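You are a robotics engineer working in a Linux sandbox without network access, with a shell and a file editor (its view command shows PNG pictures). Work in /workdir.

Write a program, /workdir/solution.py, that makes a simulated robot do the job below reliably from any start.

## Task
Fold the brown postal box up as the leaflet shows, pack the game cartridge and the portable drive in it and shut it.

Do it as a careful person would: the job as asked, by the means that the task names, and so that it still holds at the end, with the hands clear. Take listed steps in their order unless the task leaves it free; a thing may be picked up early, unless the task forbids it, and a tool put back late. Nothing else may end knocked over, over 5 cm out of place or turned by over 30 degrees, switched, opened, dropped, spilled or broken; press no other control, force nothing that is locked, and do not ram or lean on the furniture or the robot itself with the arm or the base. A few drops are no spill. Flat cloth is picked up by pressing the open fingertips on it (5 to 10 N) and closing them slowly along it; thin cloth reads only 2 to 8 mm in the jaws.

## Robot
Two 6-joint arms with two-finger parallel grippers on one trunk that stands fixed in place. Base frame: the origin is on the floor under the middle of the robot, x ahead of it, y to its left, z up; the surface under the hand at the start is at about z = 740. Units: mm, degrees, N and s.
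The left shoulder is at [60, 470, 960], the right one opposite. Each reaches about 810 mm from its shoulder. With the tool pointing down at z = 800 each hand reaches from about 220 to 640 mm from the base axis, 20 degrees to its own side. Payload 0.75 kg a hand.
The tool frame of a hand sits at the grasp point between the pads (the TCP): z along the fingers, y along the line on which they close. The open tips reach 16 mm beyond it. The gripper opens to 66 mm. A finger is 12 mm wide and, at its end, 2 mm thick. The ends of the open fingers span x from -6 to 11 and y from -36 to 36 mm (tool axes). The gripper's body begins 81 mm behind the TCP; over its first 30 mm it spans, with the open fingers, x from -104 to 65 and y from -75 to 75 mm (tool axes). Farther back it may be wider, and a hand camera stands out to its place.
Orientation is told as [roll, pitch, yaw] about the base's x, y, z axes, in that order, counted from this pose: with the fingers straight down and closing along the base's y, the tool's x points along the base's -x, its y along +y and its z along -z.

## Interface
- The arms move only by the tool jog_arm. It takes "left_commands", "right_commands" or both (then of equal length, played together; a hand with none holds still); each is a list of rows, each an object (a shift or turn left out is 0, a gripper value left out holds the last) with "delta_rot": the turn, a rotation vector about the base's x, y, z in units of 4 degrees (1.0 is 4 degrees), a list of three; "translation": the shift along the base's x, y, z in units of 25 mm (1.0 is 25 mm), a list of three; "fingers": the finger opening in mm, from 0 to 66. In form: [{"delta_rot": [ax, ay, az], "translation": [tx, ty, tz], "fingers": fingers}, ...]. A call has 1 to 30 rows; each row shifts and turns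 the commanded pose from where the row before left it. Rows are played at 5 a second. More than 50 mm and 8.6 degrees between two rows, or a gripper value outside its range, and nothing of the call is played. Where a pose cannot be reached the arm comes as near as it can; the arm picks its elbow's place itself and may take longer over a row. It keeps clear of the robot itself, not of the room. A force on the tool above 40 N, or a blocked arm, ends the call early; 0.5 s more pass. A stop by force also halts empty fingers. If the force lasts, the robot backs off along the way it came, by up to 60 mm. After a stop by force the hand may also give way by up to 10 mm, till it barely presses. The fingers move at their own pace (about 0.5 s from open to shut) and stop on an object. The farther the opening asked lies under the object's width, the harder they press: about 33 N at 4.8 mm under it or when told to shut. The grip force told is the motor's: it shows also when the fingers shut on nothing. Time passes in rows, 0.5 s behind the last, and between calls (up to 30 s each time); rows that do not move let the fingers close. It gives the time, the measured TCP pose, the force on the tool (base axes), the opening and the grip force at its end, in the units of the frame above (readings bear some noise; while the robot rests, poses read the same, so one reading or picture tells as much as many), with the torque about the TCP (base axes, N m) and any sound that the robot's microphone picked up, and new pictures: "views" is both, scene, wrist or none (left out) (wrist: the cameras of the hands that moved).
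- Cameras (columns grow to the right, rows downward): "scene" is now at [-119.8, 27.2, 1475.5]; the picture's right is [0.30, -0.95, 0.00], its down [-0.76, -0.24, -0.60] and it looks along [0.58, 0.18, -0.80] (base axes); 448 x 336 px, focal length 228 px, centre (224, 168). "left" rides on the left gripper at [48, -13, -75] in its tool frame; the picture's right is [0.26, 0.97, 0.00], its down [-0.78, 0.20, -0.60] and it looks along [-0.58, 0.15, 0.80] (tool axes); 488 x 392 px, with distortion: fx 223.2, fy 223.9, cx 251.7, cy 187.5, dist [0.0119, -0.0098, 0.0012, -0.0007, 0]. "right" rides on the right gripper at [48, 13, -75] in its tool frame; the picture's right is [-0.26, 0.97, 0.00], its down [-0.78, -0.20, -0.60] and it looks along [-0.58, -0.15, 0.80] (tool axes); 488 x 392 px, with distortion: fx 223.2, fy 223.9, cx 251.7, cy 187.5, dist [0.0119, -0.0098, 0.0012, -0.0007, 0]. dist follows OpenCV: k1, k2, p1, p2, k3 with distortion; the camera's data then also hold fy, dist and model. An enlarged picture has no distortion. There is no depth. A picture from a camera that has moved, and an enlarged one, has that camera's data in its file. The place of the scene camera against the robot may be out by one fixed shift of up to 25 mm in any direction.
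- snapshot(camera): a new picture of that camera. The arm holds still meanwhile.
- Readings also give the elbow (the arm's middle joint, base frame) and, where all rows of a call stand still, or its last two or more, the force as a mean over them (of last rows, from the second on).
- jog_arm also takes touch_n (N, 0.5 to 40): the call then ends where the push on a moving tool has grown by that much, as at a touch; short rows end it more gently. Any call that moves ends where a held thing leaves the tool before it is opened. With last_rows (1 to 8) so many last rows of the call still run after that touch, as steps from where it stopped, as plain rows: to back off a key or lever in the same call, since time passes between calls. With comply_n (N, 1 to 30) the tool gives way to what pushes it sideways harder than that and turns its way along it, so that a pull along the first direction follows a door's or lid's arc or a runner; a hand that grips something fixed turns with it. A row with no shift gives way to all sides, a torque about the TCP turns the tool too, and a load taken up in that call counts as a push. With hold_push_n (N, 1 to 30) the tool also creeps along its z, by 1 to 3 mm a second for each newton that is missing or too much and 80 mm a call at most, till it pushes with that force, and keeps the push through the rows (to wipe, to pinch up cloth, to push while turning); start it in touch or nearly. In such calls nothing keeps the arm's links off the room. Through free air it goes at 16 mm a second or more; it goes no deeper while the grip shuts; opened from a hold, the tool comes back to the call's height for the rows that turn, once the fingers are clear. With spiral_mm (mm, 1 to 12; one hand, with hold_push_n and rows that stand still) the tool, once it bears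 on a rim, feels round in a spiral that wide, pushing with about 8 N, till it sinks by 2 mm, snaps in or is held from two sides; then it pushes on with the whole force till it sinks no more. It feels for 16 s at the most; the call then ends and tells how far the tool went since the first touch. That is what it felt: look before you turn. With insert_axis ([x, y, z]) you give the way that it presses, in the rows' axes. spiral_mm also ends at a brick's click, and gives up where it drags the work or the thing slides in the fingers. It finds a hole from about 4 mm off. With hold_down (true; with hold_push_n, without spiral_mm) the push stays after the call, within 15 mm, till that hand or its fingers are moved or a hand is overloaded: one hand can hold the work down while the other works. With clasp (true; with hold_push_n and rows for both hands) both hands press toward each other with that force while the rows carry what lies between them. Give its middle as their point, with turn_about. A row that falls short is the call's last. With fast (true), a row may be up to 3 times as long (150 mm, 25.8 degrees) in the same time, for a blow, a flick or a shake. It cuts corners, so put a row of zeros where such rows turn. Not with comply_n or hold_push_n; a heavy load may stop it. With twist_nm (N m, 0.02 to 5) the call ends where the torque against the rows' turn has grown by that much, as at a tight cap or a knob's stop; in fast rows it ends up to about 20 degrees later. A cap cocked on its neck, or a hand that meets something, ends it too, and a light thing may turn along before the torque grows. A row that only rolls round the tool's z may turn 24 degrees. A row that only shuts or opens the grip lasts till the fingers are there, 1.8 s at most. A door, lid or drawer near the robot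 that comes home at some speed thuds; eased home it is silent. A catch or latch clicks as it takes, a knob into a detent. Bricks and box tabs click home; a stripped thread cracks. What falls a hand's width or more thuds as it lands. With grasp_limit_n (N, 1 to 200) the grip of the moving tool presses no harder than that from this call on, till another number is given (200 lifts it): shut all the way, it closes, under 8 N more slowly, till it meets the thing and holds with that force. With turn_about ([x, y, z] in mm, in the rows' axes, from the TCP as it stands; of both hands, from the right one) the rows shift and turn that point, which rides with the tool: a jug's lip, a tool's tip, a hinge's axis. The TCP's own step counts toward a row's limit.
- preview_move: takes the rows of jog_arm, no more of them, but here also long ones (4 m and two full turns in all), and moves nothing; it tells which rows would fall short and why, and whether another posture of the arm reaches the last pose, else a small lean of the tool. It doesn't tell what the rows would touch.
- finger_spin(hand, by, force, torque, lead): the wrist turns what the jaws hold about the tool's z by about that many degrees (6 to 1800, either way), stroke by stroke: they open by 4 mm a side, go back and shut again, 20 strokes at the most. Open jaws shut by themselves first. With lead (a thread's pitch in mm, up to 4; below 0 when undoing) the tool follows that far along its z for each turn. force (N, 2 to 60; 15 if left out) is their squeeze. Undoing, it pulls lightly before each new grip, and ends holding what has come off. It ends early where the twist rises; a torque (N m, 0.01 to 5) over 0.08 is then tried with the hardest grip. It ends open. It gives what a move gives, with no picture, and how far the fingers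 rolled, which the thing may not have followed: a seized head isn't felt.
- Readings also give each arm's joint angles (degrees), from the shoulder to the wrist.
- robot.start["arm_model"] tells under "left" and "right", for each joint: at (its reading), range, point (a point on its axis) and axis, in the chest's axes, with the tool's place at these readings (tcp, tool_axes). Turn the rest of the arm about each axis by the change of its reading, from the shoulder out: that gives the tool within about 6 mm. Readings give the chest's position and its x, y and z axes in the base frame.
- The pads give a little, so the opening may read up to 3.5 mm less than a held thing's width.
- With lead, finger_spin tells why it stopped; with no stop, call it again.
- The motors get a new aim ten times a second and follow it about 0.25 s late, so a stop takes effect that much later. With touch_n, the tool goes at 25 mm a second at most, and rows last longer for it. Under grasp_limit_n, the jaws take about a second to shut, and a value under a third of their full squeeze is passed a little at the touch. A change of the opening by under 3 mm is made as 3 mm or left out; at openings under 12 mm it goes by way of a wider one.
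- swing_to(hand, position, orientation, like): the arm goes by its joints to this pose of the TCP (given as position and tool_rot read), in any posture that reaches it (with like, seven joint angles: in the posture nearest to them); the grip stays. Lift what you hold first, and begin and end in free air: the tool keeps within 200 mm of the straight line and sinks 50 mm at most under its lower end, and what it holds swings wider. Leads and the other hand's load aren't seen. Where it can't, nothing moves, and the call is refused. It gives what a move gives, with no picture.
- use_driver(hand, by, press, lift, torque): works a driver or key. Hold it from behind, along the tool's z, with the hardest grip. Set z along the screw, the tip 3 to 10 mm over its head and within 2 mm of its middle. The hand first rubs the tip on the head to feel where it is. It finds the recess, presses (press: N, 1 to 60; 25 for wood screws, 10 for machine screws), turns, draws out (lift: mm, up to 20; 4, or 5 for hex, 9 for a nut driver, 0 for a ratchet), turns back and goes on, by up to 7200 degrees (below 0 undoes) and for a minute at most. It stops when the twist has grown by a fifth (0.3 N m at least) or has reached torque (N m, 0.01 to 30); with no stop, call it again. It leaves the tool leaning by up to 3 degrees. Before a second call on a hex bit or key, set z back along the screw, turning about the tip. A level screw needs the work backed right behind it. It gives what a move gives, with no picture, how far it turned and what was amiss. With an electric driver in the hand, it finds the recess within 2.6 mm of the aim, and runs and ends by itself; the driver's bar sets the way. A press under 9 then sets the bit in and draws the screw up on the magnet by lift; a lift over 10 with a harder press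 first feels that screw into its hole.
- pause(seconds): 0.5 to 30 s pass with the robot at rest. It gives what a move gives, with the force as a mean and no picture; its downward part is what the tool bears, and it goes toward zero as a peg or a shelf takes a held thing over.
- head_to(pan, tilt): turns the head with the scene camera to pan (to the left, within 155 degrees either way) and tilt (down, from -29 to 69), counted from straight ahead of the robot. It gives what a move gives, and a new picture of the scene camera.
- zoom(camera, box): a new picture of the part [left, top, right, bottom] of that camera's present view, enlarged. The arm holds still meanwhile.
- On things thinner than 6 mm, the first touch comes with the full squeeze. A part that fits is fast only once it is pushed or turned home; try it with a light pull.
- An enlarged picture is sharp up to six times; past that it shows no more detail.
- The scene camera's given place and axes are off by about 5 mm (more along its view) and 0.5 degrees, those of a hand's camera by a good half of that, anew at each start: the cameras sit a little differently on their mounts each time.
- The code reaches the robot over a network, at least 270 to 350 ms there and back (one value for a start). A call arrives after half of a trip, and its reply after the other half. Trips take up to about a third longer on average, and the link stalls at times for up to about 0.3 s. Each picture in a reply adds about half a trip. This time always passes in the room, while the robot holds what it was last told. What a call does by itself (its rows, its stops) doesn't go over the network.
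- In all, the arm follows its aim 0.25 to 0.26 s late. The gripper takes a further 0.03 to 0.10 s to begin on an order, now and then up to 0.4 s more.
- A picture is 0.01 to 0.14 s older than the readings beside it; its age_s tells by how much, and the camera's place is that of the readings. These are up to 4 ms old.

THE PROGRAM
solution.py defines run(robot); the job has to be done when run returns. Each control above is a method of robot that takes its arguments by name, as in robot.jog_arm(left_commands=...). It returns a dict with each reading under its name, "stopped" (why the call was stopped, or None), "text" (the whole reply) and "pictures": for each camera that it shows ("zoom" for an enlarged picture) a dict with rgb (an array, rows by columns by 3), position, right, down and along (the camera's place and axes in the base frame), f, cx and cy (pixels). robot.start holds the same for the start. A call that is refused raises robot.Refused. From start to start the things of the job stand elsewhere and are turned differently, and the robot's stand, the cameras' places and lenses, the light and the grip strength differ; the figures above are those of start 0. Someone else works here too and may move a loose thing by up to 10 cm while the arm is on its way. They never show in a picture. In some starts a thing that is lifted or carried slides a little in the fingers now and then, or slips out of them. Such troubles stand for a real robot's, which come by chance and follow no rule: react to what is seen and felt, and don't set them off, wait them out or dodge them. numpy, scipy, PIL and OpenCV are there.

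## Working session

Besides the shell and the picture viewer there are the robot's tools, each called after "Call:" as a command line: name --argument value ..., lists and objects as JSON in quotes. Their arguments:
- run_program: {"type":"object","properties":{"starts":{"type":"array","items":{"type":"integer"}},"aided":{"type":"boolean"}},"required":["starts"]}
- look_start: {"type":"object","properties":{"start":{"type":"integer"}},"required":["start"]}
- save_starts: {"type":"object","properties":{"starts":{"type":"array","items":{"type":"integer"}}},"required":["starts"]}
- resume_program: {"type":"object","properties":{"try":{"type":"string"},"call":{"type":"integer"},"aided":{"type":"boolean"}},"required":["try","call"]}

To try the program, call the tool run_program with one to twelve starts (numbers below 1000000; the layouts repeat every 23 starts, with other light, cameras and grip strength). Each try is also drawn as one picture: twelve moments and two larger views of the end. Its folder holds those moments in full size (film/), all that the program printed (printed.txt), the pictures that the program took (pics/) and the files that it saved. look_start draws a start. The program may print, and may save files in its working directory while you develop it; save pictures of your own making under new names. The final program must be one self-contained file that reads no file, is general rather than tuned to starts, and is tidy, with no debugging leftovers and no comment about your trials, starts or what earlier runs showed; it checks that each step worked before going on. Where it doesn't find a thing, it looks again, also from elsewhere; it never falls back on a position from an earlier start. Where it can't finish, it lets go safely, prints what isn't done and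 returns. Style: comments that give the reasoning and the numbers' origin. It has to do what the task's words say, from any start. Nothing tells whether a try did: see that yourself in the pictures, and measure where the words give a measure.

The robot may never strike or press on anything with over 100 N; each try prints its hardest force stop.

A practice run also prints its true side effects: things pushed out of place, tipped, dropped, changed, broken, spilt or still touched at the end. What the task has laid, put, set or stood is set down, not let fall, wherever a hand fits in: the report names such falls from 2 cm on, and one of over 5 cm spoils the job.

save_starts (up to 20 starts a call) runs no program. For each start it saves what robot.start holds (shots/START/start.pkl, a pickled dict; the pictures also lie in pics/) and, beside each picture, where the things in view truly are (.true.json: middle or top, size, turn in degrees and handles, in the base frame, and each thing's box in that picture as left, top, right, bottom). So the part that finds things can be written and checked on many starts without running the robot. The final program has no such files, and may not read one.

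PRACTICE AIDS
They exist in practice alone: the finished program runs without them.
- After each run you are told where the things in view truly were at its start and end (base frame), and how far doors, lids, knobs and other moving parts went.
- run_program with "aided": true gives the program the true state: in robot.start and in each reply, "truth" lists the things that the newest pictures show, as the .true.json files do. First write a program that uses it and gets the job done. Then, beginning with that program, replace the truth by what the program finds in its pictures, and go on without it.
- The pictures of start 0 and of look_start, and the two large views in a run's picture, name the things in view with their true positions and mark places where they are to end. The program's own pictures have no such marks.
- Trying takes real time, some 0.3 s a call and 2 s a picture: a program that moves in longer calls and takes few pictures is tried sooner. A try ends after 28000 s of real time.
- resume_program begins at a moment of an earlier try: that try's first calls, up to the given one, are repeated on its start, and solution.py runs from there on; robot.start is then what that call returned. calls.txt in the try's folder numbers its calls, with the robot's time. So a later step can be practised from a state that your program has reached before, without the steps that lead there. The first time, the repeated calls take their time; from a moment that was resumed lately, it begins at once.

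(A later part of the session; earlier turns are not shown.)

```bash
cd /workdir; cat dev/fold.py
```

```text
def sind(a): return np.sin(np.radians(a))
def cosd(a): return np.cos(np.radians(a))
def wrap(a): return (a+180)%360-180
FLOOR=2.5
# crease: place along it, the panel and point of the free edge, how far inside the anchor finger may stand, last gap
FOLDS={'side-':(0,'side-',(-134.6,0),30,152),'side+':(0,'side+',(134.6,0),30,152),
       'top':(0,'inner',(0,-163.4),32,175),'front':(0,'top',(0,-119.1),20,0),
       'wing-':(185,'wing-',(-121.7,185),26,148),'wing+':(185,'wing+',(121.7,185),26,148),'flap':(0,'flap',(0,269.4),32,172)}
class Crease:
    """Hand poses across a flat-lying crease: u runs outward over the panel, z up from the table."""
    def __init__(s,box,name,flip=1,tilt=0):
        Rs,ps=box.frames(); k=IDX[name]; j=PARENT[k]; along,panel,point,s.most,s.over=FOLDS[name]
        s.name,s.flip,s.tilt=name,flip,tilt
        a=Rs[j]@AXIS[k]; s.a=unit(a*[1,1,0]); s.u=np.cross(UP,s.a)
        s.o=Rs[j]@(PIVOT[k]+abs(AXIS[k])*along)+ps[j]; s.o[2]=TABLE
        s.edge=s.local(box.at(panel,(*point,-HALF_T))); mid=s.local(box.at(panel,(*point,0)))-[0,HALF_T]
        s.length=np.linalg.norm(mid); s.angle=np.degrees(np.arctan2(mid[1],mid[0]))
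    def at(s,box): return Crease(box,s.name,s.flip,s.tilt)
    def pose(s,u,z,lean,opening,press=None,inward=0,share=0):
        c=s.u*cosd(lean)+UP*sind(lean); R=tool_axes(rotv(c*s.tilt)@(s.u*sind(lean)-UP*cosd(lean)),c*s.flip)
        low=-4.75*np.sign(R[2,0])*min(1,abs(s.tilt)/3); foot=s.o+s.u*(u-2.8)+UP*z
        p=foot-R@(TIP+[low,-s.flip*(opening/2+2.8),0])
        return (p,R) if press is None else (p,R,-UP*press-s.u*inward,foot+c*opening*share)
    def outer(s,u,z,lean,opening,inward=0,press=0):
        p,R=s.pose(u+2.8-(opening+2.8)*cosd(lean),z-(opening+2.8)*sind(lean),lean,opening)
        return p,R,-s.u*inward-UP*press,s.o+s.u*u+UP*z
    def local(s,P): return np.array([(P-s.o)@s.u,P[2]-TABLE])
def best_crease(hand,box,name,u0,last_lean,fussy):
    options=[Crease(box,name,f,t) for f in (1,-1) for t in (0,-12,12,-22,22)]
    ease=[hand.ease([c.pose(u0,FLOOR,a,g) for a,g in zip(np.linspace(-3.5,last_lean,4),(66,60,55,45))]+[c.pose(u0,60,0,66)]) for c in options]
    k=int(np.argmax([min(e,12)-abs(c.tilt)*fussy-(50 if e<0 else 0) for c,e in zip(options,ease)])); return options[k],ease[k]
def travel(rig,p,R,grip,height=850):
    L=rig.left; here,now=L.pose
    if np.linalg.norm(here-p)>70 or np.linalg.norm(turn_between(now,R))>40:
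        if here[2]<height-5: rig.line(L,[*here[:2],height])
        rig.swing(L,[*p[:2],max(height,p[2])],R,grip=grip,grasp_limit_n=200); rig.sync(L)
    rig.line(L,p,R,grip=grip,step=18,grasp_limit_n=200)
def let_go(rig,c,u0,lean,height):
    L=rig.left; gs=np.linspace(L.opening,66,int((66-L.opening)/7)+3)[1:]
    rig.follow(L,[c.pose(u0,FLOOR,lean,g,6) for g in gs]+[c.pose(u0,4+height*t,lean*(1-t*t),66) for t in np.linspace(0.1,1,10)],list(gs)+[66]*10,learn=False,grasp_limit_n=200)
def prise(rig,box,name,attempt=0):
    L=rig.left; c=Crease(box,name); length=c.length; u0=-6; level=-np.degrees(3.4/(length-u0)); N=19; S=(14,17,12)[attempt%3]
    flat=c.edge[1]<3.5
    c,ease=best_crease(L,box,name,u0,45,1.0 if flat else 0.25); last=45
    if flat and c.tilt:
        c2,ease2=best_crease(L,box,name,u0,30,1.0)
        if abs(c2.tilt)<abs(c.tilt): c,ease,last=c2,ease2,30
    if ease<0: raise Halted('out of reach')
    high=75 if name=='front' else 30+c.edge[1]; g=66 if name=='front' else min(66,length-u0+6)
    travel(rig,*c.pose(u0,high,level,g),g); box=see(rig,box,{name:5},'above'); c=c.at(box)
    if name=='front': u0=max(c.local(box.at('inner',(0,-163.4,-HALF_T)))[0]-3,c.edge[0]+1)+2-66
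    for z in (17,9): rig.line(L,*c.pose(u0,z,level,g),step=5)
    rig.follow(L,[c.pose(u0,z,level,g,f,0,0.5) for z,f in ((5,0),(FLOOR,0),(FLOOR,3),(FLOOR,N/2),(FLOOR,N-2))],learn=False); tips(c,'down')
    u0=c.local(L.tip(-c.flip))[0]; span=c.edge[0]-u0
    rig.follow(L,[c.pose(u0,FLOOR,level,span,N-2,1,0.5)]*4,[0]*4,learn=False,grasp_limit_n=6.5); tips(c,'close')
    u0=min(c.local(L.tip(-c.flip))[0],-3); g=L.opening
    leans=np.r_[level,level,level+(30-level)*np.linspace(0,1,7)[1:]**1.3,np.arange(37.5,last+1,7.5)]; shares=np.r_[0.5,0.25,0*leans[2:]]
    ff=L.false_force(c.pose(u0,FLOOR,14,g),c.pose(u0,FLOOR,15,g))[2]
    rig.follow(L,[c.pose(u0,FLOOR,a,g-3*max(a,0)/30,N-0.15*ff,1.5,share) for a,share in zip(leans,shares)],[0]*len(leans),learn=False,grasp_limit_n=S); tips(c,'lift')
    held=L.squeeze>3 and L.opening>length-14; out='%.1f>%.1f/%.1f'%(g,L.opening,L.squeeze)
    if held: rig.call('pause',seconds=3)
    let_go(rig,c,u0,last,high+10); box[name]=(0.64*last-7 if held else 3)
    box=see(rig,box,{name:10},'prised'); log('RES',name,'S',S,'tilt',c.tilt,'HELD' if held else 'LOST',last,out,'rest %.1f'%c.at(box).angle)
    return box
def fold_over(rig,box,name,hold=8):
    L=rig.left; c=Crease(box,name); u0=max(c.edge[0]+3-66,-c.most)
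    c,ease=best_crease(L,box,name,u0,45,0.25); log(name,'over flip',c.flip,'tilt',c.tilt,'ease',ease)
    if ease<0: raise Halted('out of reach')
    high=80 if name=='front' else c.edge[1]+12; top=c.pose(u0,high,0,66)
    if np.linalg.norm(turn_between(L.pose[1],top[1]))>8 or np.linalg.norm(L.pose[0]-top[0])>45:
        travel(rig,*top,66); box=see(rig,box,{name:5},'again'); c=c.at(box); u0=max(c.edge[0]+3-66,-c.most)
    for z in (high,8): rig.line(L,*c.pose(u0,z,0,66),step=8)
    rig.follow(L,[c.pose(u0,z,0,66,f) for z,f in ((5,0),(FLOOR,0),(FLOOR,3),(FLOOR,6),(FLOOR,10))],learn=False); tips(c,'press')
    u0=c.local(L.tip(-c.flip))[0]; leans=np.linspace(0,45,11)
    slant=np.degrees(np.arcsin(np.minimum((c.edge[1]-2-u0*sind(leans))/c.length,1))); slant=np.minimum(slant,max(slant[0],58))
    if name=='front': slant=np.minimum(slant,93-leans)
    gs=np.minimum(c.length*cosd(slant)-u0*cosd(leans)-0.0875*c.edge[1]+1.5*sind(slant)-2*leans/45,64)
    rig.follow(L,[c.pose(u0,FLOOR,0,gs[0],12)]*3,[gs[0]-5]*3,learn=False,grasp_limit_n=5)
    rig.follow(L,[c.pose(u0,FLOOR,a,g,12,1) for a,g in zip(leans[1:],gs[1:])],gs[1:]-3,learn=False); tips(c,'lean %.0f %.1f'%(slant[-1],gs[-1]))
    done=slant[-1]>49 and name!='flap'
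    if done:
        gs=np.linspace(min(L.opening,gs[-1]+2),6,8)[1:]
        for part,force in ((gs[:2],7),(gs[2:],13)):
            rig.follow(L,[c.pose(u0,FLOOR,45,max(g,10),12,1) for g in part],part,learn=False,grasp_limit_n=force); tips(c,'shut %.1f'%part[-1])
            if L.opening>part[-1]+9: done=False; break
    rig.call('pause',seconds=hold if done or name=='front' else 1); let_go(rig,c,u0,45,75 if name in('front','top') else 55); box[name if name!='top' else 'inner']=88 if done else 50
    return see(rig,box,{name:10},'folded')
def flatten(rig,box,force=24):
    L=rig.left; flat=lambda b:folded(b,front=0); u0=-45
    c,ease=best_crease(L,flat(box),'top',u0,35,0.25)
    travel(rig,*c.pose(u0,70,0,66),66); box=see(rig,box,{'inner':5},'again'); c=c.at(flat(box))
    rig.line(L,*c.pose(u0,8,0,66),step=8)
    rig.follow(L,[c.pose(u0,z,0,66,f) for z,f in ((5,0),(FLOOR,0),(FLOOR,3),(FLOOR,6),(FLOOR,10))],learn=False); tips(c,'press')
    u0=c.local(L.tip(-c.flip))[0]
    def across(angle,radius=31):
        u,z=7+radius*cosd(angle)+1.5*sind(angle)-u0,radius*sind(angle)-1.5*cosd(angle)-2.5
        return np.degrees(np.arctan2(z,u)),min(np.hypot(u,z),66)
    start=box['top']+box['inner']; way=[across(a) for a in np.linspace(start-3,165,14)]
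    way=[(a,66) for a in np.linspace(0,way[0][0],6)[1:-1]]+way
    rig.follow(L,[c.pose(u0,FLOOR,a,g,12,0.5) for a,g in way],[g for a,g in way],learn=False,grasp_limit_n=200,views='scene'); tips(c,'over')
    g=L.opening
    rig.follow(L,[c.pose(u0,FLOOR,a,g,f,0,share) for a,f,share in ((12,14,0.4),(8,17,0.7),(4,20,1),(0,force,1),(-3,force,1))],learn=False,views='scene'); tips(c,'flatten')
    rig.call('pause',seconds=5)
    way=[(8,g,14,0.5)]+[(*across(a),10,0) for a in np.linspace(162,95,9)]+[(a,66,8,0) for a in (24,16,8,0)]
    rig.follow(L,[c.pose(u0,FLOOR,a,g,f,0,share) for a,g,f,share in way]+[c.pose(u0,z,0,66) for z in (4,10,22,38,55,75)],[w[1] for w in way]+[66]*6,learn=False)
    box['top'],box['inner']=10,92
    return see(rig,box,{'top':5,'inner':10},'flattened')
def facing(box,name):
    c=Crease(box,name); return np.degrees(np.arccos(c.u@unit((c.o-SHOULDER['left'])*[1,1,0])))
def prise_score(hand,box,name):
    c,ease=best_crease(hand,box,name,-6,45,0.6); psi=facing(box,name)
    return min(ease,12)-0.6*abs(c.tilt)-max(60-psi,0)-0.1*max(psi-146,0)
def raise_panel(rig,box,name,rest):
    for attempt in range(7):
        angle=Crease(box,name).angle
        if angle>rest: return box
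        try: box=prise(rig,box,name,attempt) if angle<15 else fold_over(rig,box,name)
        except Halted as e: box=recover(rig,box,e)
    raise Halted('not raised')
def recover(rig,box,e):
    log('RES halted',e); L=rig.left; rig.line(L,L.pose[0]+[0,0,6],grip=66,grasp_limit_n=200); rig.line(L,L.pose[0]+[0,0,70]); return see(rig,box,{},'halted')
def turned(box,point,turn):
    b=box.copy(); P=box.at('base',point); T=rotv(box.R@turn); b.R=T@box.R; b.p=P+T@(box.p-P); return b
def wall_pose(box,name,flip,z=27):
    c=Crease(box,name); R=tool_axes(-UP,c.u*flip)
    return tcp_for(c.o+UP*z+c.u*3,R),R
def moved(box,goal,t):
    b=box.copy(); mid=np.array([0,50,0.]); b.R=rotv([0,0,t*wrap(goal.yaw-box.yaw)])@box.R
    b.p=(1-t)*(box.p+box.R@mid)+t*(goal.p+goal.R@mid)-b.R@mid; return b
def drag(rig,box,goal):
    L=rig.left
    for _ in range(3):
        if np.linalg.norm((box.p-goal.p)[:2])<22 and abs(wrap(box.yaw-goal.yaw))<9: break
        options=[(n,f,e) for n in ('side-','side+') if box[n]>65 for f in (1,-1) for e in (1,0.6)]
        score=[min(L.ease([wall_pose(moved(box,goal,t),n,f) for t in np.linspace(0,e,7)]),10)+5*e for n,f,e in options]
        name,flip,end=options[int(np.argmax(score))]; log('drag',name,flip,end,max(score))
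        travel(rig,*wall_pose(box,name,flip,75),36); box=see(rig,box,{name:5},'wall')
        for z in (52,27): rig.line(L,*wall_pose(box,name,flip,z),step=9)
        rig.follow(L,[wall_pose(box,name,flip)]*3,[0]*3,grasp_limit_n=25)
        n=int(max(np.linalg.norm(box.p-goal.p)/10,abs(wrap(box.yaw-goal.yaw))/3.5)*end)+3
        new=moved(box,goal,end)
        rig.follow(L,[wall_pose(moved(box,goal,t),name,flip,31) for t in np.linspace(0,end,n)]+[wall_pose(new,name,flip,z) for z in (29,27)],learn=False)
        rig.follow(L,[wall_pose(new,name,flip,z) for z in (27,27,27,40,58,75)],[36]*6,grasp_limit_n=200)
        box=see(rig,new,{name:5},'dragged')
    return box
def ear_pose(box,name,angle,flip,depth=11,radius=34):
    b=box.copy(); b[name]=angle; Rs,ps=b.frames(); k=IDX[name]; sx=1 if name[-1]=='+' else -1; sy=np.sign(PIVOT[k][1])
    R=tool_axes(-sx*Rs[k][:,0],flip*Rs[k][:,2])
    return tcp_for(Rs[k]@[sx*(132.6-depth),sy*(60.7+radius),0]+ps[k],R),R
def fold_ear(rig,box,name,over):
    L=rig.left; t=box[name]; sy=np.sign(PIVOT[IDX[name]][1])
    ease,flip=max((L.ease([ear_pose(box,name,a,f) for a in np.linspace(t,over,6)]),f) for f in (1,-1))
    if ease<0: raise Halted('out of reach')
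    travel(rig,*ear_pose(box,name,t,flip,-40),30); box=see(rig,box,{name:5},'ear'); t=box[name]
    for d in (-8,11): rig.line(L,*ear_pose(box,name,t,flip,d),step=8)
    rig.follow(L,[ear_pose(box,name,t,flip)]*3,[0]*3,grasp_limit_n=20)
    pitched=turned(box,(0,sy*60.7,0),[4*sy,0,0]); pitched.p[2]-=1
    rig.follow(L,[ear_pose(pitched,name,a,flip) for a in np.r_[t,np.linspace(t,over,25)]],learn=False)
    rig.call('pause',seconds=7)
    rig.follow(L,[ear_pose(pitched if a>110 else box,name,a,flip) for a in np.linspace(over,92,10)[1:]],learn=False)
    rig.follow(L,[ear_pose(box,name,92,flip,d) for d in (11,11,11,0,-15,-30,-45)],[24]*7,grasp_limit_n=200); box[name]=85
    return see(rig,box,{name:10},'eared')
def folded(box,**angles):
    b=box.copy()
    for name,angle in angles.items(): b[name]=angle
    return b
def shifted(pose,by): return (pose[0]+by,*pose[1:])
def tip_forward(rig,box,over=88):
    L=rig.left
    def pose(box,name,flip,a,depth=37):
        b=turned(folded(box,**{'side'+name[-1]:90}),(0,-64,0),[a,0,0]); b.p[2]+=min(a/10,1)
        return ear_pose(b,name,90,flip,depth,28)
    ease,name,flip=max((L.ease([pose(box,n,f,a) for a in np.linspace(0,over,9)]),n,f) for n in ('back ear-','back ear+') for f in (1,-1)); log('tip',ease,name,flip)
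    if ease<0: raise Halted('out of reach')
    travel(rig,*ear_pose(box,name,box[name],flip,-40,28),30); box=see(rig,box,{name:5},'ear')
    for d in (-8,35): rig.line(L,*ear_pose(box,name,box[name],flip,d,28),step=9)
    rig.follow(L,[ear_pose(box,name,box[name],flip,35,28)]*4,[0]*4,grasp_limit_n=200); log('  held',L.opening)
    way=np.linspace(0,over,25)
    for part in (way[:7],way[7:13],way[13:]):
        rig.follow(L,[pose(box,name,flip,a,35) for a in part],learn=False,views='scene'); log('  tipped',part[-1],L.opening,L.force,truth())
    rig.call('pause',seconds=5)
    rig.follow(L,[pose(box,name,flip,a,35) for a in np.r_[np.linspace(over,4,20)[1:],2,0]],learn=False)
    rig.follow(L,[pose(box,name,flip,0,d) for d in (35,35,35,22,5,-15,-30,-45)],[26]*8,grasp_limit_n=200); box['front']=47
    return see(rig,box,{'front':10},'tipped')
def rim_pose(box,flip,short=2):
    Rs,ps=box.frames(); k=IDX['top']; R=tool_axes(Rs[k][:,1],flip*Rs[k][:,2])
    return tcp_for(Rs[k]@[0,-112.1-short,0]+ps[k],R),R
def bend_top(rig,box,goal,over=44):
    L=rig.left
    def way(box):
        rest=folded(box,front=50,top=20)
        out=[folded(box,front=a) for a in np.linspace(box['front'],90,10)]+[folded(box,front=90,top=a) for a in np.linspace(box['top'],over,11)[1:]]
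        back=[folded(box,front=90-40*t,top=over+t*(20-over)) for t in np.linspace(0,1,13)[1:]]
        n=int(max(np.linalg.norm(box.p-goal.p)/10,abs(wrap(box.yaw-goal.yaw))/3.5))+3
        return out,back+[moved(rest,goal,t) for t in np.linspace(0,1,n)]
    ease,flip=max((L.ease([rim_pose(b,f) for b in sum(way(box),[])[::3]]),f) for f in (1,-1)); log('bend',ease,flip)
    if ease<0: raise Halted('out of reach')
    travel(rig,*rim_pose(box,flip,80),34,880); box=see(rig,box,{'front':5},'rim'); out,back=way(box)
    for d in (55,2): rig.line(L,*rim_pose(box,flip,d),step=9)
    rig.follow(L,[rim_pose(box,flip)]*4,[0]*4,grasp_limit_n=200); log('  held',L.opening)
    for part in (out[:10],out[10:15],out[15:]):
        rig.follow(L,[rim_pose(b,flip) for b in part],learn=False,views='scene'); log('  bent',L.opening,L.force,truth())
    rig.call('pause',seconds=3)
    rig.follow(L,[rim_pose(b,flip) for b in back],learn=False)
    rig.follow(L,[rim_pose(back[-1],flip,d) for d in (2,2,2,15,35,55,70,80)],[34]*8,grasp_limit_n=200)
    return see(rig,back[-1],{'front':10,'top':10},'bent')
def roll_front(rig,box):
    L=rig.left; free={'front':10,'top':10}; g=44; high=86
    ease,flip=max((L.ease([Crease(box,'front',f).pose(u,z,0,g) for u,z in ((70,110),(50,high),(-80,high),(-60,15),(0,15))]),f) for f in (1,-1)); c=Crease(box,'front',flip)
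    rim=lambda:c.local(box.at('inner',(0,-163.4,-HALF_T)))
    u,z=rim(); travel(rig,*c.pose(u+14,z+12,0,g),g,860); rig.line(L,*c.pose(u+14,high-6,0,g),step=9)
    u+=4
    for _ in range(3):
        was=box.p.copy(); rig.follow(L,[c.pose(u-d,high-6+d/8,0,g) for d in np.linspace(-5,40,10)]); box=see(rig,box,free,'pushed')
        c=c.at(box); u=c.local(L.tip(-flip))[0]-5
        if np.linalg.norm(box.p-was)<32: break
    def arc(centre,radius,a): return centre[0]-radius*sind(a)+HALF_T*cosd(a),centre[1]+radius*cosd(a)+HALF_T*sind(a)
    def lean_on(u,z,a,f,g):
        p,R=c.pose(u+2.8*np.clip((90-a)/20,-0,1),z,0,g); return p,R,-f*(c.u*cosd(a)+UP*sind(a)),c.o+c.u*u+UP*z
    way=[lean_on(x,high,0,1,g) for x in np.arange(u,4,-6)]+[lean_on(*arc((0,49.6),38,a),a,np.interp(a,[0,30],[2,6]),g) for a in np.linspace(6,96,16)]
    rig.follow(L,way[:-8],learn=False,views='scene'); tips(c,'lean')
    rig.follow(L,way[-8:],learn=False,views='scene'); tips(c,'level')
    way=[]
    for a in np.linspace(102,130,8):
        u,z=arc((-7,49),34,a); gap=min(g,1.0-u+np.interp(a,[102,120],[3,0])); way.append(((*c.pose(u,z,0,gap),-UP*7*sind(a),c.o+c.u*u+UP*z),gap))
    rig.follow(L,[w[0] for w in way],[w[1] for w in way],learn=False,views='scene'); tips(c,'roll')
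    gap=L.opening
    rig.follow(L,[c.pose(3-gap,h,5*t,gap,f) for t,h,f in zip(np.linspace(0,1,7),np.linspace(z-2,5,7),(7,7,7,7,6,5,3))],learn=False,views='scene'); tips(c,'down')
    gs=np.linspace(gap,8,10)[1:]
    rig.follow(L,[c.pose(2-x,5,5,x,2) for x in np.r_[gs,8,8]],np.r_[gs-2,0,0],learn=False,views='scene',grasp_limit_n=200); tips(c,'in')
    rig.heard.clear()
    for attempt in range(3):
        seat(rig,c)
        if attempt or rig.clicks(): break
    box=unhand(rig,c,box)
    for attempt in range(3):
        box=press_top(rig,box)
        if rig.clicks(): break
        c=c.at(box); travel(rig,*c.pose(-18.3,75,0,30),30); rig.line(L,*c.pose(-18.3,16,0,30),step=9); seat(rig,c); box=unhand(rig,c,box)
    log('RES latch',rig.clicks(),attempt,brief('front','top','inner'))
    return box
def seat(rig,c):
    L=rig.left; mid=lambda z,g,f=0:c.pose(-3.3-g/2,z,0,g,f,0,0.5)
    rig.follow(L,[mid(z,22) for z in (8,10,15,17)],[22]*4,learn=False,grasp_limit_n=200)
    rig.follow(L,[mid(17,10)]*6,[0]*6,learn=False,grasp_limit_n=9)
    for limit in (9,12,8):
        rig.follow(L,[mid(9,10,f) for f in (4,8)+(10,)*6],[0]*8,learn=False,views='scene',grasp_limit_n=limit); tips(c,'seat %d %d'%(limit,rig.clicks()))
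        if rig.clicks()>1: break
def unhand(rig,c,box):
    L=rig.left; z=c.local(L.tip())[1]
    way=[(-16,z,20),(-24,z+3,30),(-34,z+8,44),(-44,z+14,60),(-47,z+24,66),(-47,z+40,66),(-44,75,66),(-40,90,66)]
    rig.follow(L,[c.pose(u,z,0,g) for u,z,g in way],[g for u,z,g in way],grasp_limit_n=200)
    return see(rig,folded(box,front=90,top=90,inner=90),{'front':5,'top':5,'inner':5},'rolled')
def press_top(rig,box,forces=(10,20),u=-4.5):
    L=rig.left
    def pose(box,flip,z,press=None):
        c=Crease(box,'front'); R=tool_axes(-UP,c.a*flip); P=c.o+c.u*u+UP*z
        return (tcp_for(P,R),R) if press is None else (tcp_for(P,R),R,-UP*press,P)
    ease,flip=max((L.ease([pose(box,f,z) for z in (90,45)]),f) for f in (1,-1)); c=Crease(box,'front')
    travel(rig,*pose(box,flip,85),60); box=see(rig,box,{'front':5,'top':5,'inner':5},'press'); c=c.at(box)
    rig.line(L,*pose(box,flip,60),step=9)
    rig.follow(L,[pose(box,flip,z) for z in (56,53)],learn=False)
    for f in forces:
        rig.follow(L,[pose(box,flip,52,f)]*4,learn=False,views='scene'); log('   press',f,c.local(L.tip()),L.force,brief('front',*WATCH))
    rig.follow(L,[pose(box,flip,52,f) for f in (15,5)]+[pose(box,flip,z) for z in (55,62,75,90)],learn=False)
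    return see(rig,box,{'front':5,'top':5,'inner':5},'pressed')
def peek(rig,box):
    L=rig.left; R=tool_axes(-UP-0.2*box.R[:,1],box.R[:,0]); R=R if R[:,0]@box.R[:,1]>0 else R*[-1,-1,1]
    travel(rig,tcp_for(box.at('base',(47,-15,62)),R),R,66); v=rig.wrist_view(L); u,w=v.project(box.at('base',(47,-55,5)))
    rig.call('zoom',camera='left',box=[int(u-50),int(w-40),int(u+50),int(w+40)]); log('peek',truth())
def item_pose(x,y,yaw,z):
    R=tool_axes(-UP,np.array([-sind(yaw),cosd(yaw),0])); return tcp_for([x,y,z],R),R
def pull_closer(rig,item):
    L=rig.left; at=np.array([item[0],item[1],TABLE+16]); out=(at-SHOULDER['left'])*[1,1,0]; far=np.linalg.norm(out); out/=far
    R=tool_axes(out*sind(35)-UP*cosd(35),np.cross(UP,out)); end=at-out*(far-545)
    def pose(P,z,press=None):
        foot=P+UP*z; p=tcp_for(foot+R[:,0]*4.75*np.sign(R[2,0]),R)
        return (p,R) if press is None else (p,R,-UP*press,foot)
    travel(rig,*pose(at,40),26); rig.line(L,*pose(at,5),step=8)
    rig.follow(L,[pose(at,0,f) for f in (0,3,6)]+[pose(P,0,6) for P in np.linspace(at,end,12)]+[pose(end,z) for z in (5,15,40)],learn=False)
    return (*end[:2],item[2])
def pack(rig,box,name,item,width,across):
    L=rig.left
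    def grips(item): return max((L.ease([item_pose(item[0],item[1],item[2]+f,z) for z in (830,745)]),f) for f in (0,180))
    if grips(item)[0]<0: item=pull_closer(rig,item)
    turn=grips(item)[1]; travel(rig,*item_pose(item[0],item[1],item[2]+turn,810),66); item=see_item(rig,name,item)
    x,y,yaw=item[0],item[1],item[2]+turn
    for z in (768,745): rig.line(L,*item_pose(x,y,yaw,z),step=10)
    rig.follow(L,[item_pose(x,y,yaw,745)]*5,[0]*5,grasp_limit_n=25); low=L.tip()[2]-TABLE; log('gripped',L.opening,L.squeeze,low)
    X,Y,_=box.at('base',(across,3,0))
    ease,yaw2=max((L.ease([item_pose(X,Y,box.yaw+f,z) for z in (830,748)]),box.yaw+f) for f in (90,270))
    rig.line(L,*item_pose(x,y,yaw,815),step=15); rig.swing(L,*item_pose(X,Y,yaw2,815)); log('carried',L.opening)
    for z in (800,757): rig.line(L,*item_pose(X,Y,yaw2,z),step=8)
    rig.line(L,*item_pose(X,Y,yaw2,TABLE+low+2.5),step=4)
    rig.follow(L,[item_pose(X,Y,yaw2,TABLE+low+z) for z in (2.5,2.5,2.5,10,25,45,70)],[width+6]*7,grasp_limit_n=200)
    return see(rig,box,{},'packed')
def front_grip(box,flip,z=18):
    R=tool_axes(-box.R[:,2],flip*box.R[:,1]); return tcp_for(box.at('base',(0,-60.5,z)),R),R
def raise_back(rig,box,over=95):
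    L=rig.left
    def tipped(a): b=turned(box,(0,64,0),[-a,0,0]); b.p[2]+=min(a/5,1.5); return b
    ease,flip=max((L.ease([front_grip(tipped(a),f) for a in np.linspace(0,over,8)]),f) for f in (1,-1)); log('back',ease,flip)
    if ease<0: raise Halted('out of reach')
    travel(rig,*front_grip(box,flip,90),40); box=see(rig,box,{},'back')
    for z in (58,18): rig.line(L,*front_grip(box,flip,z),step=9)
    rig.follow(L,[front_grip(box,flip)]*4,[0]*4,grasp_limit_n=200); log('  held',L.opening)
    rig.follow(L,[front_grip(tipped(a),flip) for a in np.linspace(0,over,25)[1:]],learn=False,views='scene'); log('  tipped',L.opening,L.force,truth())
    rig.call('pause',seconds=7)
    rig.follow(L,[front_grip(tipped(a),flip) for a in np.r_[np.linspace(over,4,20)[1:],2,0]],learn=False)
    rig.follow(L,[front_grip(box,flip,z) for z in (18,18,18,30,50,70,90)],[40]*7,grasp_limit_n=200); box['back']=45
    return see(rig,box,{'back':10},'backed')
def vee(box,flip,a=28,b=28,lean=None,opening=None,press=0,on='lid'):
    rear=box.at('lid',(0,230.2-a,-HALF_T)); front=box.at('flap',(0,230.2+b,-HALF_T)); chord=front-rear; ahead=-box.R[:,1]
    if lean is None: lean=np.degrees(np.arctan2(chord[2],chord@ahead))
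    if opening is None: opening=min(np.linalg.norm(chord),66)
    R=tool_axes(-UP*cosd(lean)+ahead*sind(lean),(ahead*cosd(lean)+UP*sind(lean))*flip)
    p=tcp_for(rear,R,-flip,opening) if on=='lid' else tcp_for(front,R,flip,opening)
    return (p,R,-UP*press,rear+chord/2),opening
def between(knots,n):
    k=np.array(knots,float); t=k[:,0]+k[:,1]; return np.array([np.interp(np.linspace(t[0],t[-1],n),t,c) for c in k.T]).T
def go(rig,way,tag,under=0,**k):
    L=rig.left; rig.follow(L,[w[0] for w in way],[w[1]-under for w in way],learn=False,views='scene',**k)
    log('   lid',tag,L.pose[0]-way[-1][0][0],L.force,'%.1f'%way[-1][1],L.opening,L.squeeze,brief('back','lid','flap'))
WALL_Y=649
def lid_at(box,total,flap):
    back=np.interp(total,[150,158,166,176],[90,88,88,90]); return folded(box,back=back,lid=total-back,flap=flap)
def shut_lid(rig,box,over=112,ajar=150):
    L=rig.left
    def lifting(box,flip):
        b0,l0,f0=box['back'],box['lid'],box['flap']; met=folded(box,back=80,lid=7,flap=80); (_,R,*_),span=vee(met,flip); last=np.degrees(np.arcsin(flip*R[2,1]))
        out=[vee(folded(box,back=x,lid=y,flap=z),flip,lean=a,opening=span,on='flap') for x,y,z,a in between([(b0,l0,f0,15),(max(58,b0+3),l0+2,f0+10,35),(80,7,80,last)],18)]
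        return out+[vee(folded(box,back=x,lid=y,flap=z),flip) for x,y,z in between([(80,7,80),(85,9,100),(89,14,over)],13)[1:]]
    ease,flip=max((L.ease([w[0] for w in lifting(box,f)[::6]]+[vee(folded(box,back=88,lid=l,flap=over),f)[0] for l in (50,77)]),f) for f in (1,-1)); log('shut',ease,flip)
    behind=lambda d,z:shifted(lifting(box,flip)[0][0][:2],box.R[:,1]*d+UP*z)
    travel(rig,*behind(20,35),43,930); box=see(rig,box,{'back':5,'lid':5,'flap':5},'behind'); flap=box['flap']
    rig.line(L,*behind(10,0),step=10); way=lifting(box,flip)
    for i in (0,6,12): go(rig,way[i:i+6],'lift')
    for i in range(18,30,3): go(rig,way[i:i+3],'fold',1)
    way=[vee(folded(box,back=90,lid=l,flap=over),flip) for l in np.linspace(14,ajar-90,21)[1:]]
    for i in range(0,20,5): go(rig,way[i:i+5],'carry',1)
    box=see(rig,lid_at(box,ajar,over),{'back':3,'lid':5,'flap':5},'ajar'); checkpoint('ajar',box=box)
    if box['flap']<97:
        level=180-ajar-flap/2; span=vee(lid_at(box,ajar,flap),flip)[1]; now=180-ajar-over/2
        go(rig,[vee(lid_at(box,ajar,flap),flip,lean=a,opening=g) for a,g in zip(np.r_[np.linspace(now,20,10),20,20],np.r_[np.linspace(L.opening,span,10),span,span])],'over')
        box=see(rig,lid_at(box,ajar,flap),{'back':3,'lid':5,'flap':5},'ajar'); flap=box['flap']
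        go(rig,[vee(lid_at(box,ajar,flap),flip,lean=a) for a in np.linspace(20,level,5)[1:]]+[vee(lid_at(box,t,flap+5),flip) for t in (152,154,156,158)],'land')
        goal=Box(box.p[0],WALL_Y-66,0); start=lid_at(box,158,flap+12)
        way=[vee(moved(start,goal,t),flip) for t in np.linspace(0,1,30)]
        for i in (0,10,20): go(rig,way[i:i+10],'push')
        box=moved(start,goal,1); over=104
        for f in (80,over):
            box=see(rig,box,{'back':3,'lid':5,'flap':5},'wall')
            way=[vee(lid_at(box,157,x),flip) for x in np.linspace(box['flap'],f,8)]
            for i in (0,4): go(rig,way[i:i+4],'fold')
        box=see(rig,box,{'back':3,'lid':5,'flap':5},'wall'); ajar=157
    total=ajar
    for end in (160,165):
        go(rig,[vee(lid_at(box,t,over),flip) for t in np.linspace(total,end,int((end-total)/2)+2)[1:]],end,1); total=end
    (p,R,*_),span=vee(lid_at(box,165,over),flip); lean=180-165-over/2
    way=[vee(lid_at(box,t,90),flip,lean=np.interp(t,[165,167,174,180],[lean,lean*0.7,-4,0]),opening=np.interp(t,[165,168,174],[span,span+5,52]),press=np.interp(t,[165,170],[1,3])) for t in np.linspace(165,180,13)[1:]]
    for i in (0,3,6,9): go(rig,way[i:i+3],'in')
    done=lid_at(box,180,90); span=52
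    go(rig,[vee(done,flip,lean=0,opening=span,press=4)]*3,'down')
    rig.call('pause',seconds=10); p,R=vee(done,flip,lean=0,opening=span)[0][:2]
    rig.follow(L,[(p+UP*z,R) for z in (0,3,10,25,45,70,100)],learn=False,views='scene'); log('RES lid',truth())
    return see(rig,done,{'back':5,'lid':5},'shut')
```

```bash
cd /workdir; cat dev/p1.py dev/p7.py; cat dev/base.py; cat build.py
```

```text
LIMIT=2700
def run(robot):
    items={n:true_item(n,robot.start['truth']) for n in ('game cartridge','portable drive')} if not CK else None
    rig,ex=begin(robot); box=ex['box']; L=rig.left; variant=int(box.p[0]+box.p[1])%3
    try:
        names=sorted(('side-','side+'),key=lambda n:-prise_score(L,box,n)); log('RES first',names[0],[(round(prise_score(L,box,n)),round(facing(box,n))) for n in names])
        box=raise_panel(rig,box,names[0],79)
        if prise_score(L,box,names[1])<9: box=drag(rig,box,Box(354,370,-108))
        box=raise_panel(rig,box,names[1],79); goal=Box(420,315,-29); box=drag(rig,box,goal)
        checkpoint('sides',box=box)
        for name in ('front ear-','back ear-','back ear+','front ear+'): box=fold_ear(rig,box,name,150 if name[0]=='f' else 160)
        box=drag(rig,box,goal); checkpoint('ears',box=box); WATCH[:]=['top','inner','side-','side+']
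        box=tip_forward(rig,box); box=bend_top(rig,box,Box(410,338,0)); box=roll_front(rig,box)
        checkpoint('rolled',box=box,items=items); WATCH[:]=[]
        if box['front']<80: return
        box=drag(rig,box,Box(400,320,-40)); box=drag(rig,box,Box(360,340,-100))
        for name in ('wing-','wing+'): box=raise_panel(rig,box,name,74)
        box=drag(rig,box,Box(400,265,-10)); box=raise_panel(rig,box,'flap',88)
        box=drag(rig,box,Box(410,255,-6)); checkpoint('flaps',box=box,items=items)
        box=raise_back(rig,box); checkpoint('back',box=box,items=items)
        for (name,item),across in zip(sorted(items.items(),key=lambda x:np.hypot(x[1][0]-60,x[1][1]-470)),(-33,33)):
            box=pack(rig,box,name,item,54 if name[0]=='g' else 50,across)
        checkpoint('packed',box=box)
        box=crease_lid(rig,box); checkpoint('lifted',box=box); log('RES variant',(83,86,89)[variant])
        box=shut_lid(rig,box,(83,86,89)[variant]); checkpoint('shut',box=box)
        rig.call('pause',seconds=20); rig.call('snapshot',camera='scene'); say('END',truth())
    except Halted as e: say('HALT',e)
LIMIT=2000
def run(robot):
    rig,ex=begin(robot); L=rig.left; items=ex['items']; reseat(rig); rig.calls=287; box=true_box(folded(ex['box'],flap=0),'scene')
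    try:
        box=raise_panel(rig,box,'flap',43)
        box=drag(rig,box,Box(410,255,-6))
        box=raise_back(rig,box)
        for (name,item),across in zip(sorted(items.items(),key=lambda x:np.hypot(x[1][0]-60,x[1][1]-470)),(-33,33)):
            box=pack(rig,box,name,item,54 if name[0]=='g' else 50,across)
        checkpoint('packed',box=box)
        box=shut_lid(rig,box); checkpoint('shut',box=box)
        for _ in range(2): rig.call('pause',seconds=20); rig.call('snapshot',camera='scene'); say('END',truth())
    except Halted as e: say('HALT',e)
import numpy as np, pickle, cv2
from scipy.spatial.transform import Rotation as Rot
R0=np.diag([-1.,1.,-1.])
def rpy2R(rpy): return Rot.from_euler('xyz',rpy,degrees=True).as_matrix()@R0
def R2rpy(R): return Rot.from_matrix(R@R0).as_euler('xyz',degrees=True)
LOG=[]
class Bot:
    def __init__(s,robot):
        s.r=robot; s.last=robot.start
        s.cmd={h:s.pose(h) for h in('left','right')}
    def pose(s,h): return np.array(s.last[h+'_position'],float), rpy2R(s.last[h+'_tool_rot'])
    def call(s,name,**k):
        r=getattr(s.r,name)(**k)
        LOG.append((name,k,{a:b for a,b in r.items() if a!='pictures'}, {c:{a:b for a,b in p.items() if a!='rgb'} for c,p in r.get('pictures',{}).items()}))
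        if 'left_position' in r: s.last=r
        return r
    def rows(s,h,p,R,step=30,rstep=7,g=None,n=None):
        p0,Rc=s.cmd[h]; d=np.array(p,float)-p0; w=Rot.from_matrix(R@Rc.T).as_rotvec(degrees=True)
        n=n or max(1,int(np.ceil(max(np.linalg.norm(d)/step,np.linalg.norm(w)/rstep))))
        row={'translation':(d/n/25).tolist(),'delta_rot':(w/n/4).tolist()}
        if g is not None: row['fingers']=g
        s.cmd[h]=(np.array(p,float),R)
        return [dict(row) for _ in range(n)]
    def go(s,h,p,R=None,step=30,rstep=7,g=None,**k):
        if R is None: R=s.cmd[h][1]
        rows=s.rows(h,p,R,step,rstep,g)
        for i in range(0,len(rows),30):
            r=s.call('jog_arm',**{h+'_commands':rows[i:i+30]},**k)
            if r['stopped']: print('STOP',r['stopped']); break
        return r
    def rep(s,h,tag=''):
        p,R=s.pose(h); pc,Rc=s.cmd[h]
        print(tag,h,np.round(p,1),'err',np.round(p-pc,1),np.round(Rot.from_matrix(R@Rc.T).as_rotvec(degrees=True),1),'F',s.last[h+'_ft_force'],'g',s.last[h+'_gripper_width'])
    def zoom_at(s,P,half,pic=None):
        pic=pic or s.scene
        u,v=proj(pic,P); 
        return s.call('zoom',camera='scene',box=[int(u-half),int(v-half*.75),int(u+half),int(v+half*.75)])
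def proj(s,p):
    d=np.array(p)-s['position']; z=d@s['along']
    return s['cx']+s['f']*(d@s['right'])/z, s['cy']+s['f']*(d@s['down'])/z
def dump(): pickle.dump(LOG,open('log.pkl','wb'))
import sys,base64,zlib
main=sys.argv[1]; src=''.join(open(f'dev/{f}.py').read()+'\n' for f in ('vis','kin','ctl','fold','dbg','devtools'))
ck=None
if len(sys.argv)>2:
    import pickle
    raw=open(sys.argv[2],'rb').read(); ck=base64.b64encode(zlib.compress(raw)).decode(); print('resume at call',pickle.loads(raw)[0]['calls'])
open('solution.py','w').write(src+f'CK={ck!r}\n'+open(f'dev/{main}.py').read())
```

```bash
cd /workdir; ls runs | tail -30; ls runs/078_start6; cat runs/078_start6/log.txt | cut -c1-200 | tail -60; grep -n "MOUNT_AT" dev/vis.py | head -3; cat tv.py
```

```text
058_start16
059_start16
060_start16
061_start16
062_start16
063_start16
064_start16
065_start16
066_start16
067_start0
067_start12
067_start14
067_start17
067_start18
067_start19
067_start2
067_start22
067_start3
067_start6
068_start6
069_start6
070_start6
071_start6
072_start6
073_start6
074_start6
075_start6
076_start6
077_start6
078_start6
calls.txt
ck_ajar.pkl
ck_packed.pkl
ck_shut.pkl
film
film.png
i327.pkl
i342.pkl
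log.txt
pics
printed.txt
s293_above.pkl
s301_prised.pkl
s309_folded.pkl
s314_back.pkl
s322_backed.pkl
s337_packed.pkl
s352_packed.pkl
s357_behind.pkl
s370_ajar.pkl
s380_shut.pkl
solution.py
v293_above.png
v301_prised.png
v309_folded.png
v314_back.png
v322_backed.png
v337_packed.png
v352_packed.png
v357_behind.png
v370_ajar.png
v380_shut.png
[311] TEXT taken ['stopped', 'text', 'taken', 'truth', 'pictures']
[288] TEXT left joints allow a turn about the tool's z of: [280.0, -60.0] ['stopped', 'text', 'time', "left joints allow a turn about the tool's z of", 'head pan, tilt', 'truth', 'pictures']
[293] see above 75 0.97 [398.1 266. ] -10.0 | T (398,266,742,-10,t0) wing+=90.8 wing-=92.8 side+=89.6 side-=89.4 top=89.6 front=89.4 
[296]    down A -5.2,2.8 B 44.9,-0.7 ln -4.0 F 0,21 g 50.2 0.1 
[297]    close A 0.5,2.7 B 44.3,-0.1 ln -3.6 F 6,12 g 43.9 4.6 
[298]    lift A -7.6,4.0 B 20.5,28.0 ln 40.4 F 10,30 g 37.1 11.1 
[301] see prised 74 0.97 [414.2 258.8] -5.0 | T (414,257,742,-5,t0) flap=21.3 wing+=90.8 wing-=92.8 side+=89.6 side-=89.3 top=89.6 front=89.4 
[301] RES flap S 14 tilt 0 HELD 45 43.9>37.1/11.1 rest 21.3
[301] flap over flip 1 tilt 0 ease 25.02
[304]    press A -25.9,2.3 B 40.2,2.7 ln 0.4 F -0,13 g 66.1 0.1 
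[306]    lean 51 40.7 A -28.4,3.7 B 1.3,30.5 ln 42.0 F 8,22 g 40.0 0.1 
[309] see folded 79 0.96 [416.4 254.8] -3.7 | T (417,253,742,-4,t0) flap=52.0 wing+=90.8 wing-=92.8 side+=89.6 side-=89.3 top=89.6 front=89.4 
[309] back 21.87 1
[314] see back 132 0.35 [418.2 250.9] -3.6 | T (417,253,742,-4,t0) top=89.6 front=89.4 side+=89.6 side-=89.3 back ear+=89.8 back ear-=87.0 wing-=92.8 wing+=90.8 flap=52.0 
[317]   held 8.50
[318]   tipped 8.50 [-6.4 -1.7  6.4] (425,325,807,-5,t92) front=90.5 top=90.8 side+=89.6 side-=89.4 back=90.5 back ear+=90.0 back ear-=90.0 wing+=90.8 wing-=92.8 flap=51.7 
[322] see backed 126 0.57 [418.5 251.1] -3.6 | T (418,253,741,-4,t0) top=88.8 front=89.4 side+=89.5 side-=89.4 back ear+=90.1 back ear-=90.1 back=42.1 wing-=92.8 flap=51.7 
[327] item game cartridge (324.0, -25.0, 44.0) (324.0, -25.0, 44.0)
[330] gripped 53.10 23.20 3.37
[332] carried 53.10
[337] see packed 127 0.77 [417.1 253.8] -3.8 | T (417,253,741,-4,t0) top=88.8 side-=89.3 inner=90.3 back ear-=90.1 front=89.4 back=42.1 back ear+=90.1 side+=89.5 wing-=92.8 flap=51.7 
[342] item portable drive (462.0, 58.0, -158.0) (462.0, 58.0, -158.0)
[345] gripped 49.10 24.30 2.11
[347] carried 49.10
[352] see packed 133 0.68 [417.7 253.7] -4.0 | T (417,253,741,-4,t0) top=88.8 side+=89.5 inner=90.3 back ear+=90.1 front ear+=89.6 front=89.4 back=42.1 side-=89.3 wing-=92.8 flap=51.7 
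[352] CHECKPOINT packed 352
[352] shut 21.99 -1
[357] see behind 293 0.63 [417.4 252.7] -3.8 | T (417,253,741,-4,t0) flap=51.7 wing+=90.8 wing-=92.8 back=42.1 back ear+=90.1 back ear-=90.1 side+=89.5 side-=89.3 top=88.8 
[359]    lid lift [1.  1.1 0.4] [ 1.2 -1.   3.5] 44.8 43.20 0.00 (417,253,741,-4,t0) flap=53.4 lid=1.3 back=54.9 
[360]    lid lift [-0.   2.6  0.5] [1.1 1.2 4.8] 44.8 43.20 0.60 (417,253,741,-4,t0) flap=57.6 lid=3.6 back=68.6 
[361]    lid lift [0.4 0.7 1.1] [0.8 1.  4.6] 44.8 43.40 0.90 (417,253,741,-4,t0) flap=71.0 lid=6.7 back=81.3 
[362]    lid fold [0.2 0.3 2.1] [-0.8  0.4 -2.9] 41.2 40.70 0.60 (417,253,741,-4,t0) flap=81.0 lid=7.4 back=84.5 
[363]    lid fold [ 0.8 -0.4  3.3] [-0.3  1.2 -1.9] 37.8 38.00 0.90 (417,253,741,-4,t0) flap=89.0 lid=9.4 back=86.8 
[364]    lid fold [ 0.9 -1.7  4.2] [ 0.6  1.4 -0.5] 35.8 35.50 1.20 (417,253,741,-4,t0) flap=94.1 lid=10.4 back=89.5 
[365]    lid fold [ 1.1 -2.   2.9] [-5.8  2.1  3.4] 33.8 32.80 1.20 (417,253,741,-4,t0) flap=103.1 lid=13.4 back=90.5 
[366]    lid carry [ 1.5 -2.6  2.5] [-6.7  3.9  2.5] 33.8 32.60 0.40 (417,253,741,-4,t0) flap=103.8 lid=26.0 back=90.5 
[367]    lid carry [ 1.5 -3.3  2.7] [-6.1  4.6  2.7] 33.8 32.60 0.50 (417,253,741,-4,t0) flap=102.8 lid=37.3 back=90.5 
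[368]    lid carry [ 0.5 -4.1  1.5] [-6.5  5.4  2.7] 33.8 32.90 1.70 (416,254,741,-4,t0) flap=99.9 lid=50.2 back=89.5 
[369]    lid carry [ 0.2 -2.9  0.5] [-7.5  6.8  1.5] 33.8 32.90 1.90 (416,256,741,-4,t0) flap=98.6 lid=63.6 back=87.8 
[370] see ajar 123 0.98 [415.8 254.6] -3.8 | T (416,256,741,-4,t0) flap=98.5 top=88.8 lid=64.0 front=89.4 wing-=92.7 side-=89.3 back=87.8 
[370] CHECKPOINT ajar 370
[371]    lid 160 [-0.2 -1.9 -0.7] [-5.4  6.4  2.5] 33.8 32.90 2.30 (414,261,741,-4,t0) flap=94.8 lid=75.1 back=87.1 
[372]    lid 165 [-0.8 -1.5 -1.4] [-6.7  9.2  4.3] 33.8 32.60 1.30 (414,261,741,-4,t0) flap=93.1 lid=81.1 back=86.2 
[373]    lid in [ 0.2  3.5 -3.1] [ 8.2 -6.4  0.4] 40.5 40.10 0.00 (412,254,741,-3,t0) flap=92.5 lid=83.7 back=86.5 
[374]    lid in [-0.9  3.3 -4.7] [ 7.  -6.1 -1.1] 48.7 48.40 0.00 (412,242,741,-4,t0) flap=90.9 lid=87.1 back=86.8 
[375]    lid in [-1.7  2.9 -3.9] [ 7.9 -5.8 -2.9] 52.0 51.70 0.50 (411,238,741,-4,t0) flap=88.9 lid=90.4 back=87.4 
[376]    lid in [-1.7  2.6 -0.5] [ 5.6 -4.5  3.2] 52.0 51.50 0.00 (411,238,741,-4,t0) flap=87.1 lid=92.5 back=87.4 
[377]    lid down [-0.6  1.9 -0.2] [-6.7  6.1  2.3] 52.0 51.50 0.00 (411,238,741,-4,t0) flap=87.0 lid=92.5 back=87.4 
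[379] RES lid (411,238,741,-4,t0) top=88.8 lid=92.6 flap=87.0 front=89.4 side-=89.2 back=87.4 
[380] see shut 220 0.15 [415.  254.7] -3.7 | T top=88.8 lid=92.6 flap=87.0 inner=90.3 front=89.4 wing+=90.1 wing-=92.0 side+=89.5 side-=89.2 back=87.4 back ear-=89.4 
[380] CHECKPOINT shut 380
[382] END top=88.8 lid=92.6 flap=87.0 inner=90.3 front=89.4 wing+=90.1 wing-=92.0 side+=89.5 side-=89.2 back=87.4 back ear-=89.4 
[384] END top=88.8 lid=92.6 flap=87.0 inner=90.3 front=89.4 wing+=90.1 wing-=92.0 side+=89.5 side-=89.2 back=87.4 back ear-=89.4 
220:MOUNT_AT=np.array([48.2,12.77,-74.5])
224:    return MOUNT_AT*[1,sg,1],np.c_[right,np.cross(along,right),along]
import sys,time,glob,os,pickle,collections
old={}; exec(open('/workdir/solution_old.py').read().replace("open('log.txt','w')","open('/tmp/log.txt','w')"),old)
exec(open('src/a_model.py').read()+open('src/b_vision.py').read())
np.set_printoptions(suppress=True,precision=1,linewidth=200); cv2.setNumThreads(1)
def mkbox(d,B=Box):
    b=B(0,0,0); b.__dict__.update({k:np.array(v) for k,v in d.items()}); return b
def load(f):
    d=pickle.load(open(f,'rb')); h=object.__new__(old['Hand']); h.__dict__.update(d['hand']); d['hand']=h; d['prior']=mkbox(d['prior']); d['true']=mkbox(d['true']); d['tag']=os.path.basename(f)[5:-4]; d['f']=f[5:]
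    return d
def mkview(d):
    h=d['hand']; v=View(d['pic']); p,R=h.pose; v.p,v.R,v.anchor=p+R@h.mount[0],R@h.mount[1],p.copy(); v.hide_fingers(p,R,h.opening); return v
def draw(v,box,sc=1,text=''):
    im=cv2.resize((255*(v.rgb/255)**0.75).astype(np.uint8),None,fx=sc,fy=sc,interpolation=cv2.INTER_CUBIC).copy(); e=Edges(v,box,3)
    for uv,g,c in zip(e.uv,e.matched(),e.clear): cv2.circle(im,tuple(np.round((uv*sc-.5)*8).astype(int)),8,((0,255,0) if c else (0,255,255)) if g else ((255,0,0) if c else (255,0,255)),-1,cv2.LINE_AA,3)
    cv2.putText(im,text,(4,14),0,0.45,(255,255,0)); return im
tile=old['tile']
FILES=sorted(glob.glob('runs/067_start*/s[0-9]*.pkl'))+sorted(glob.glob('runs/078*/s[0-9]*.pkl'))
```

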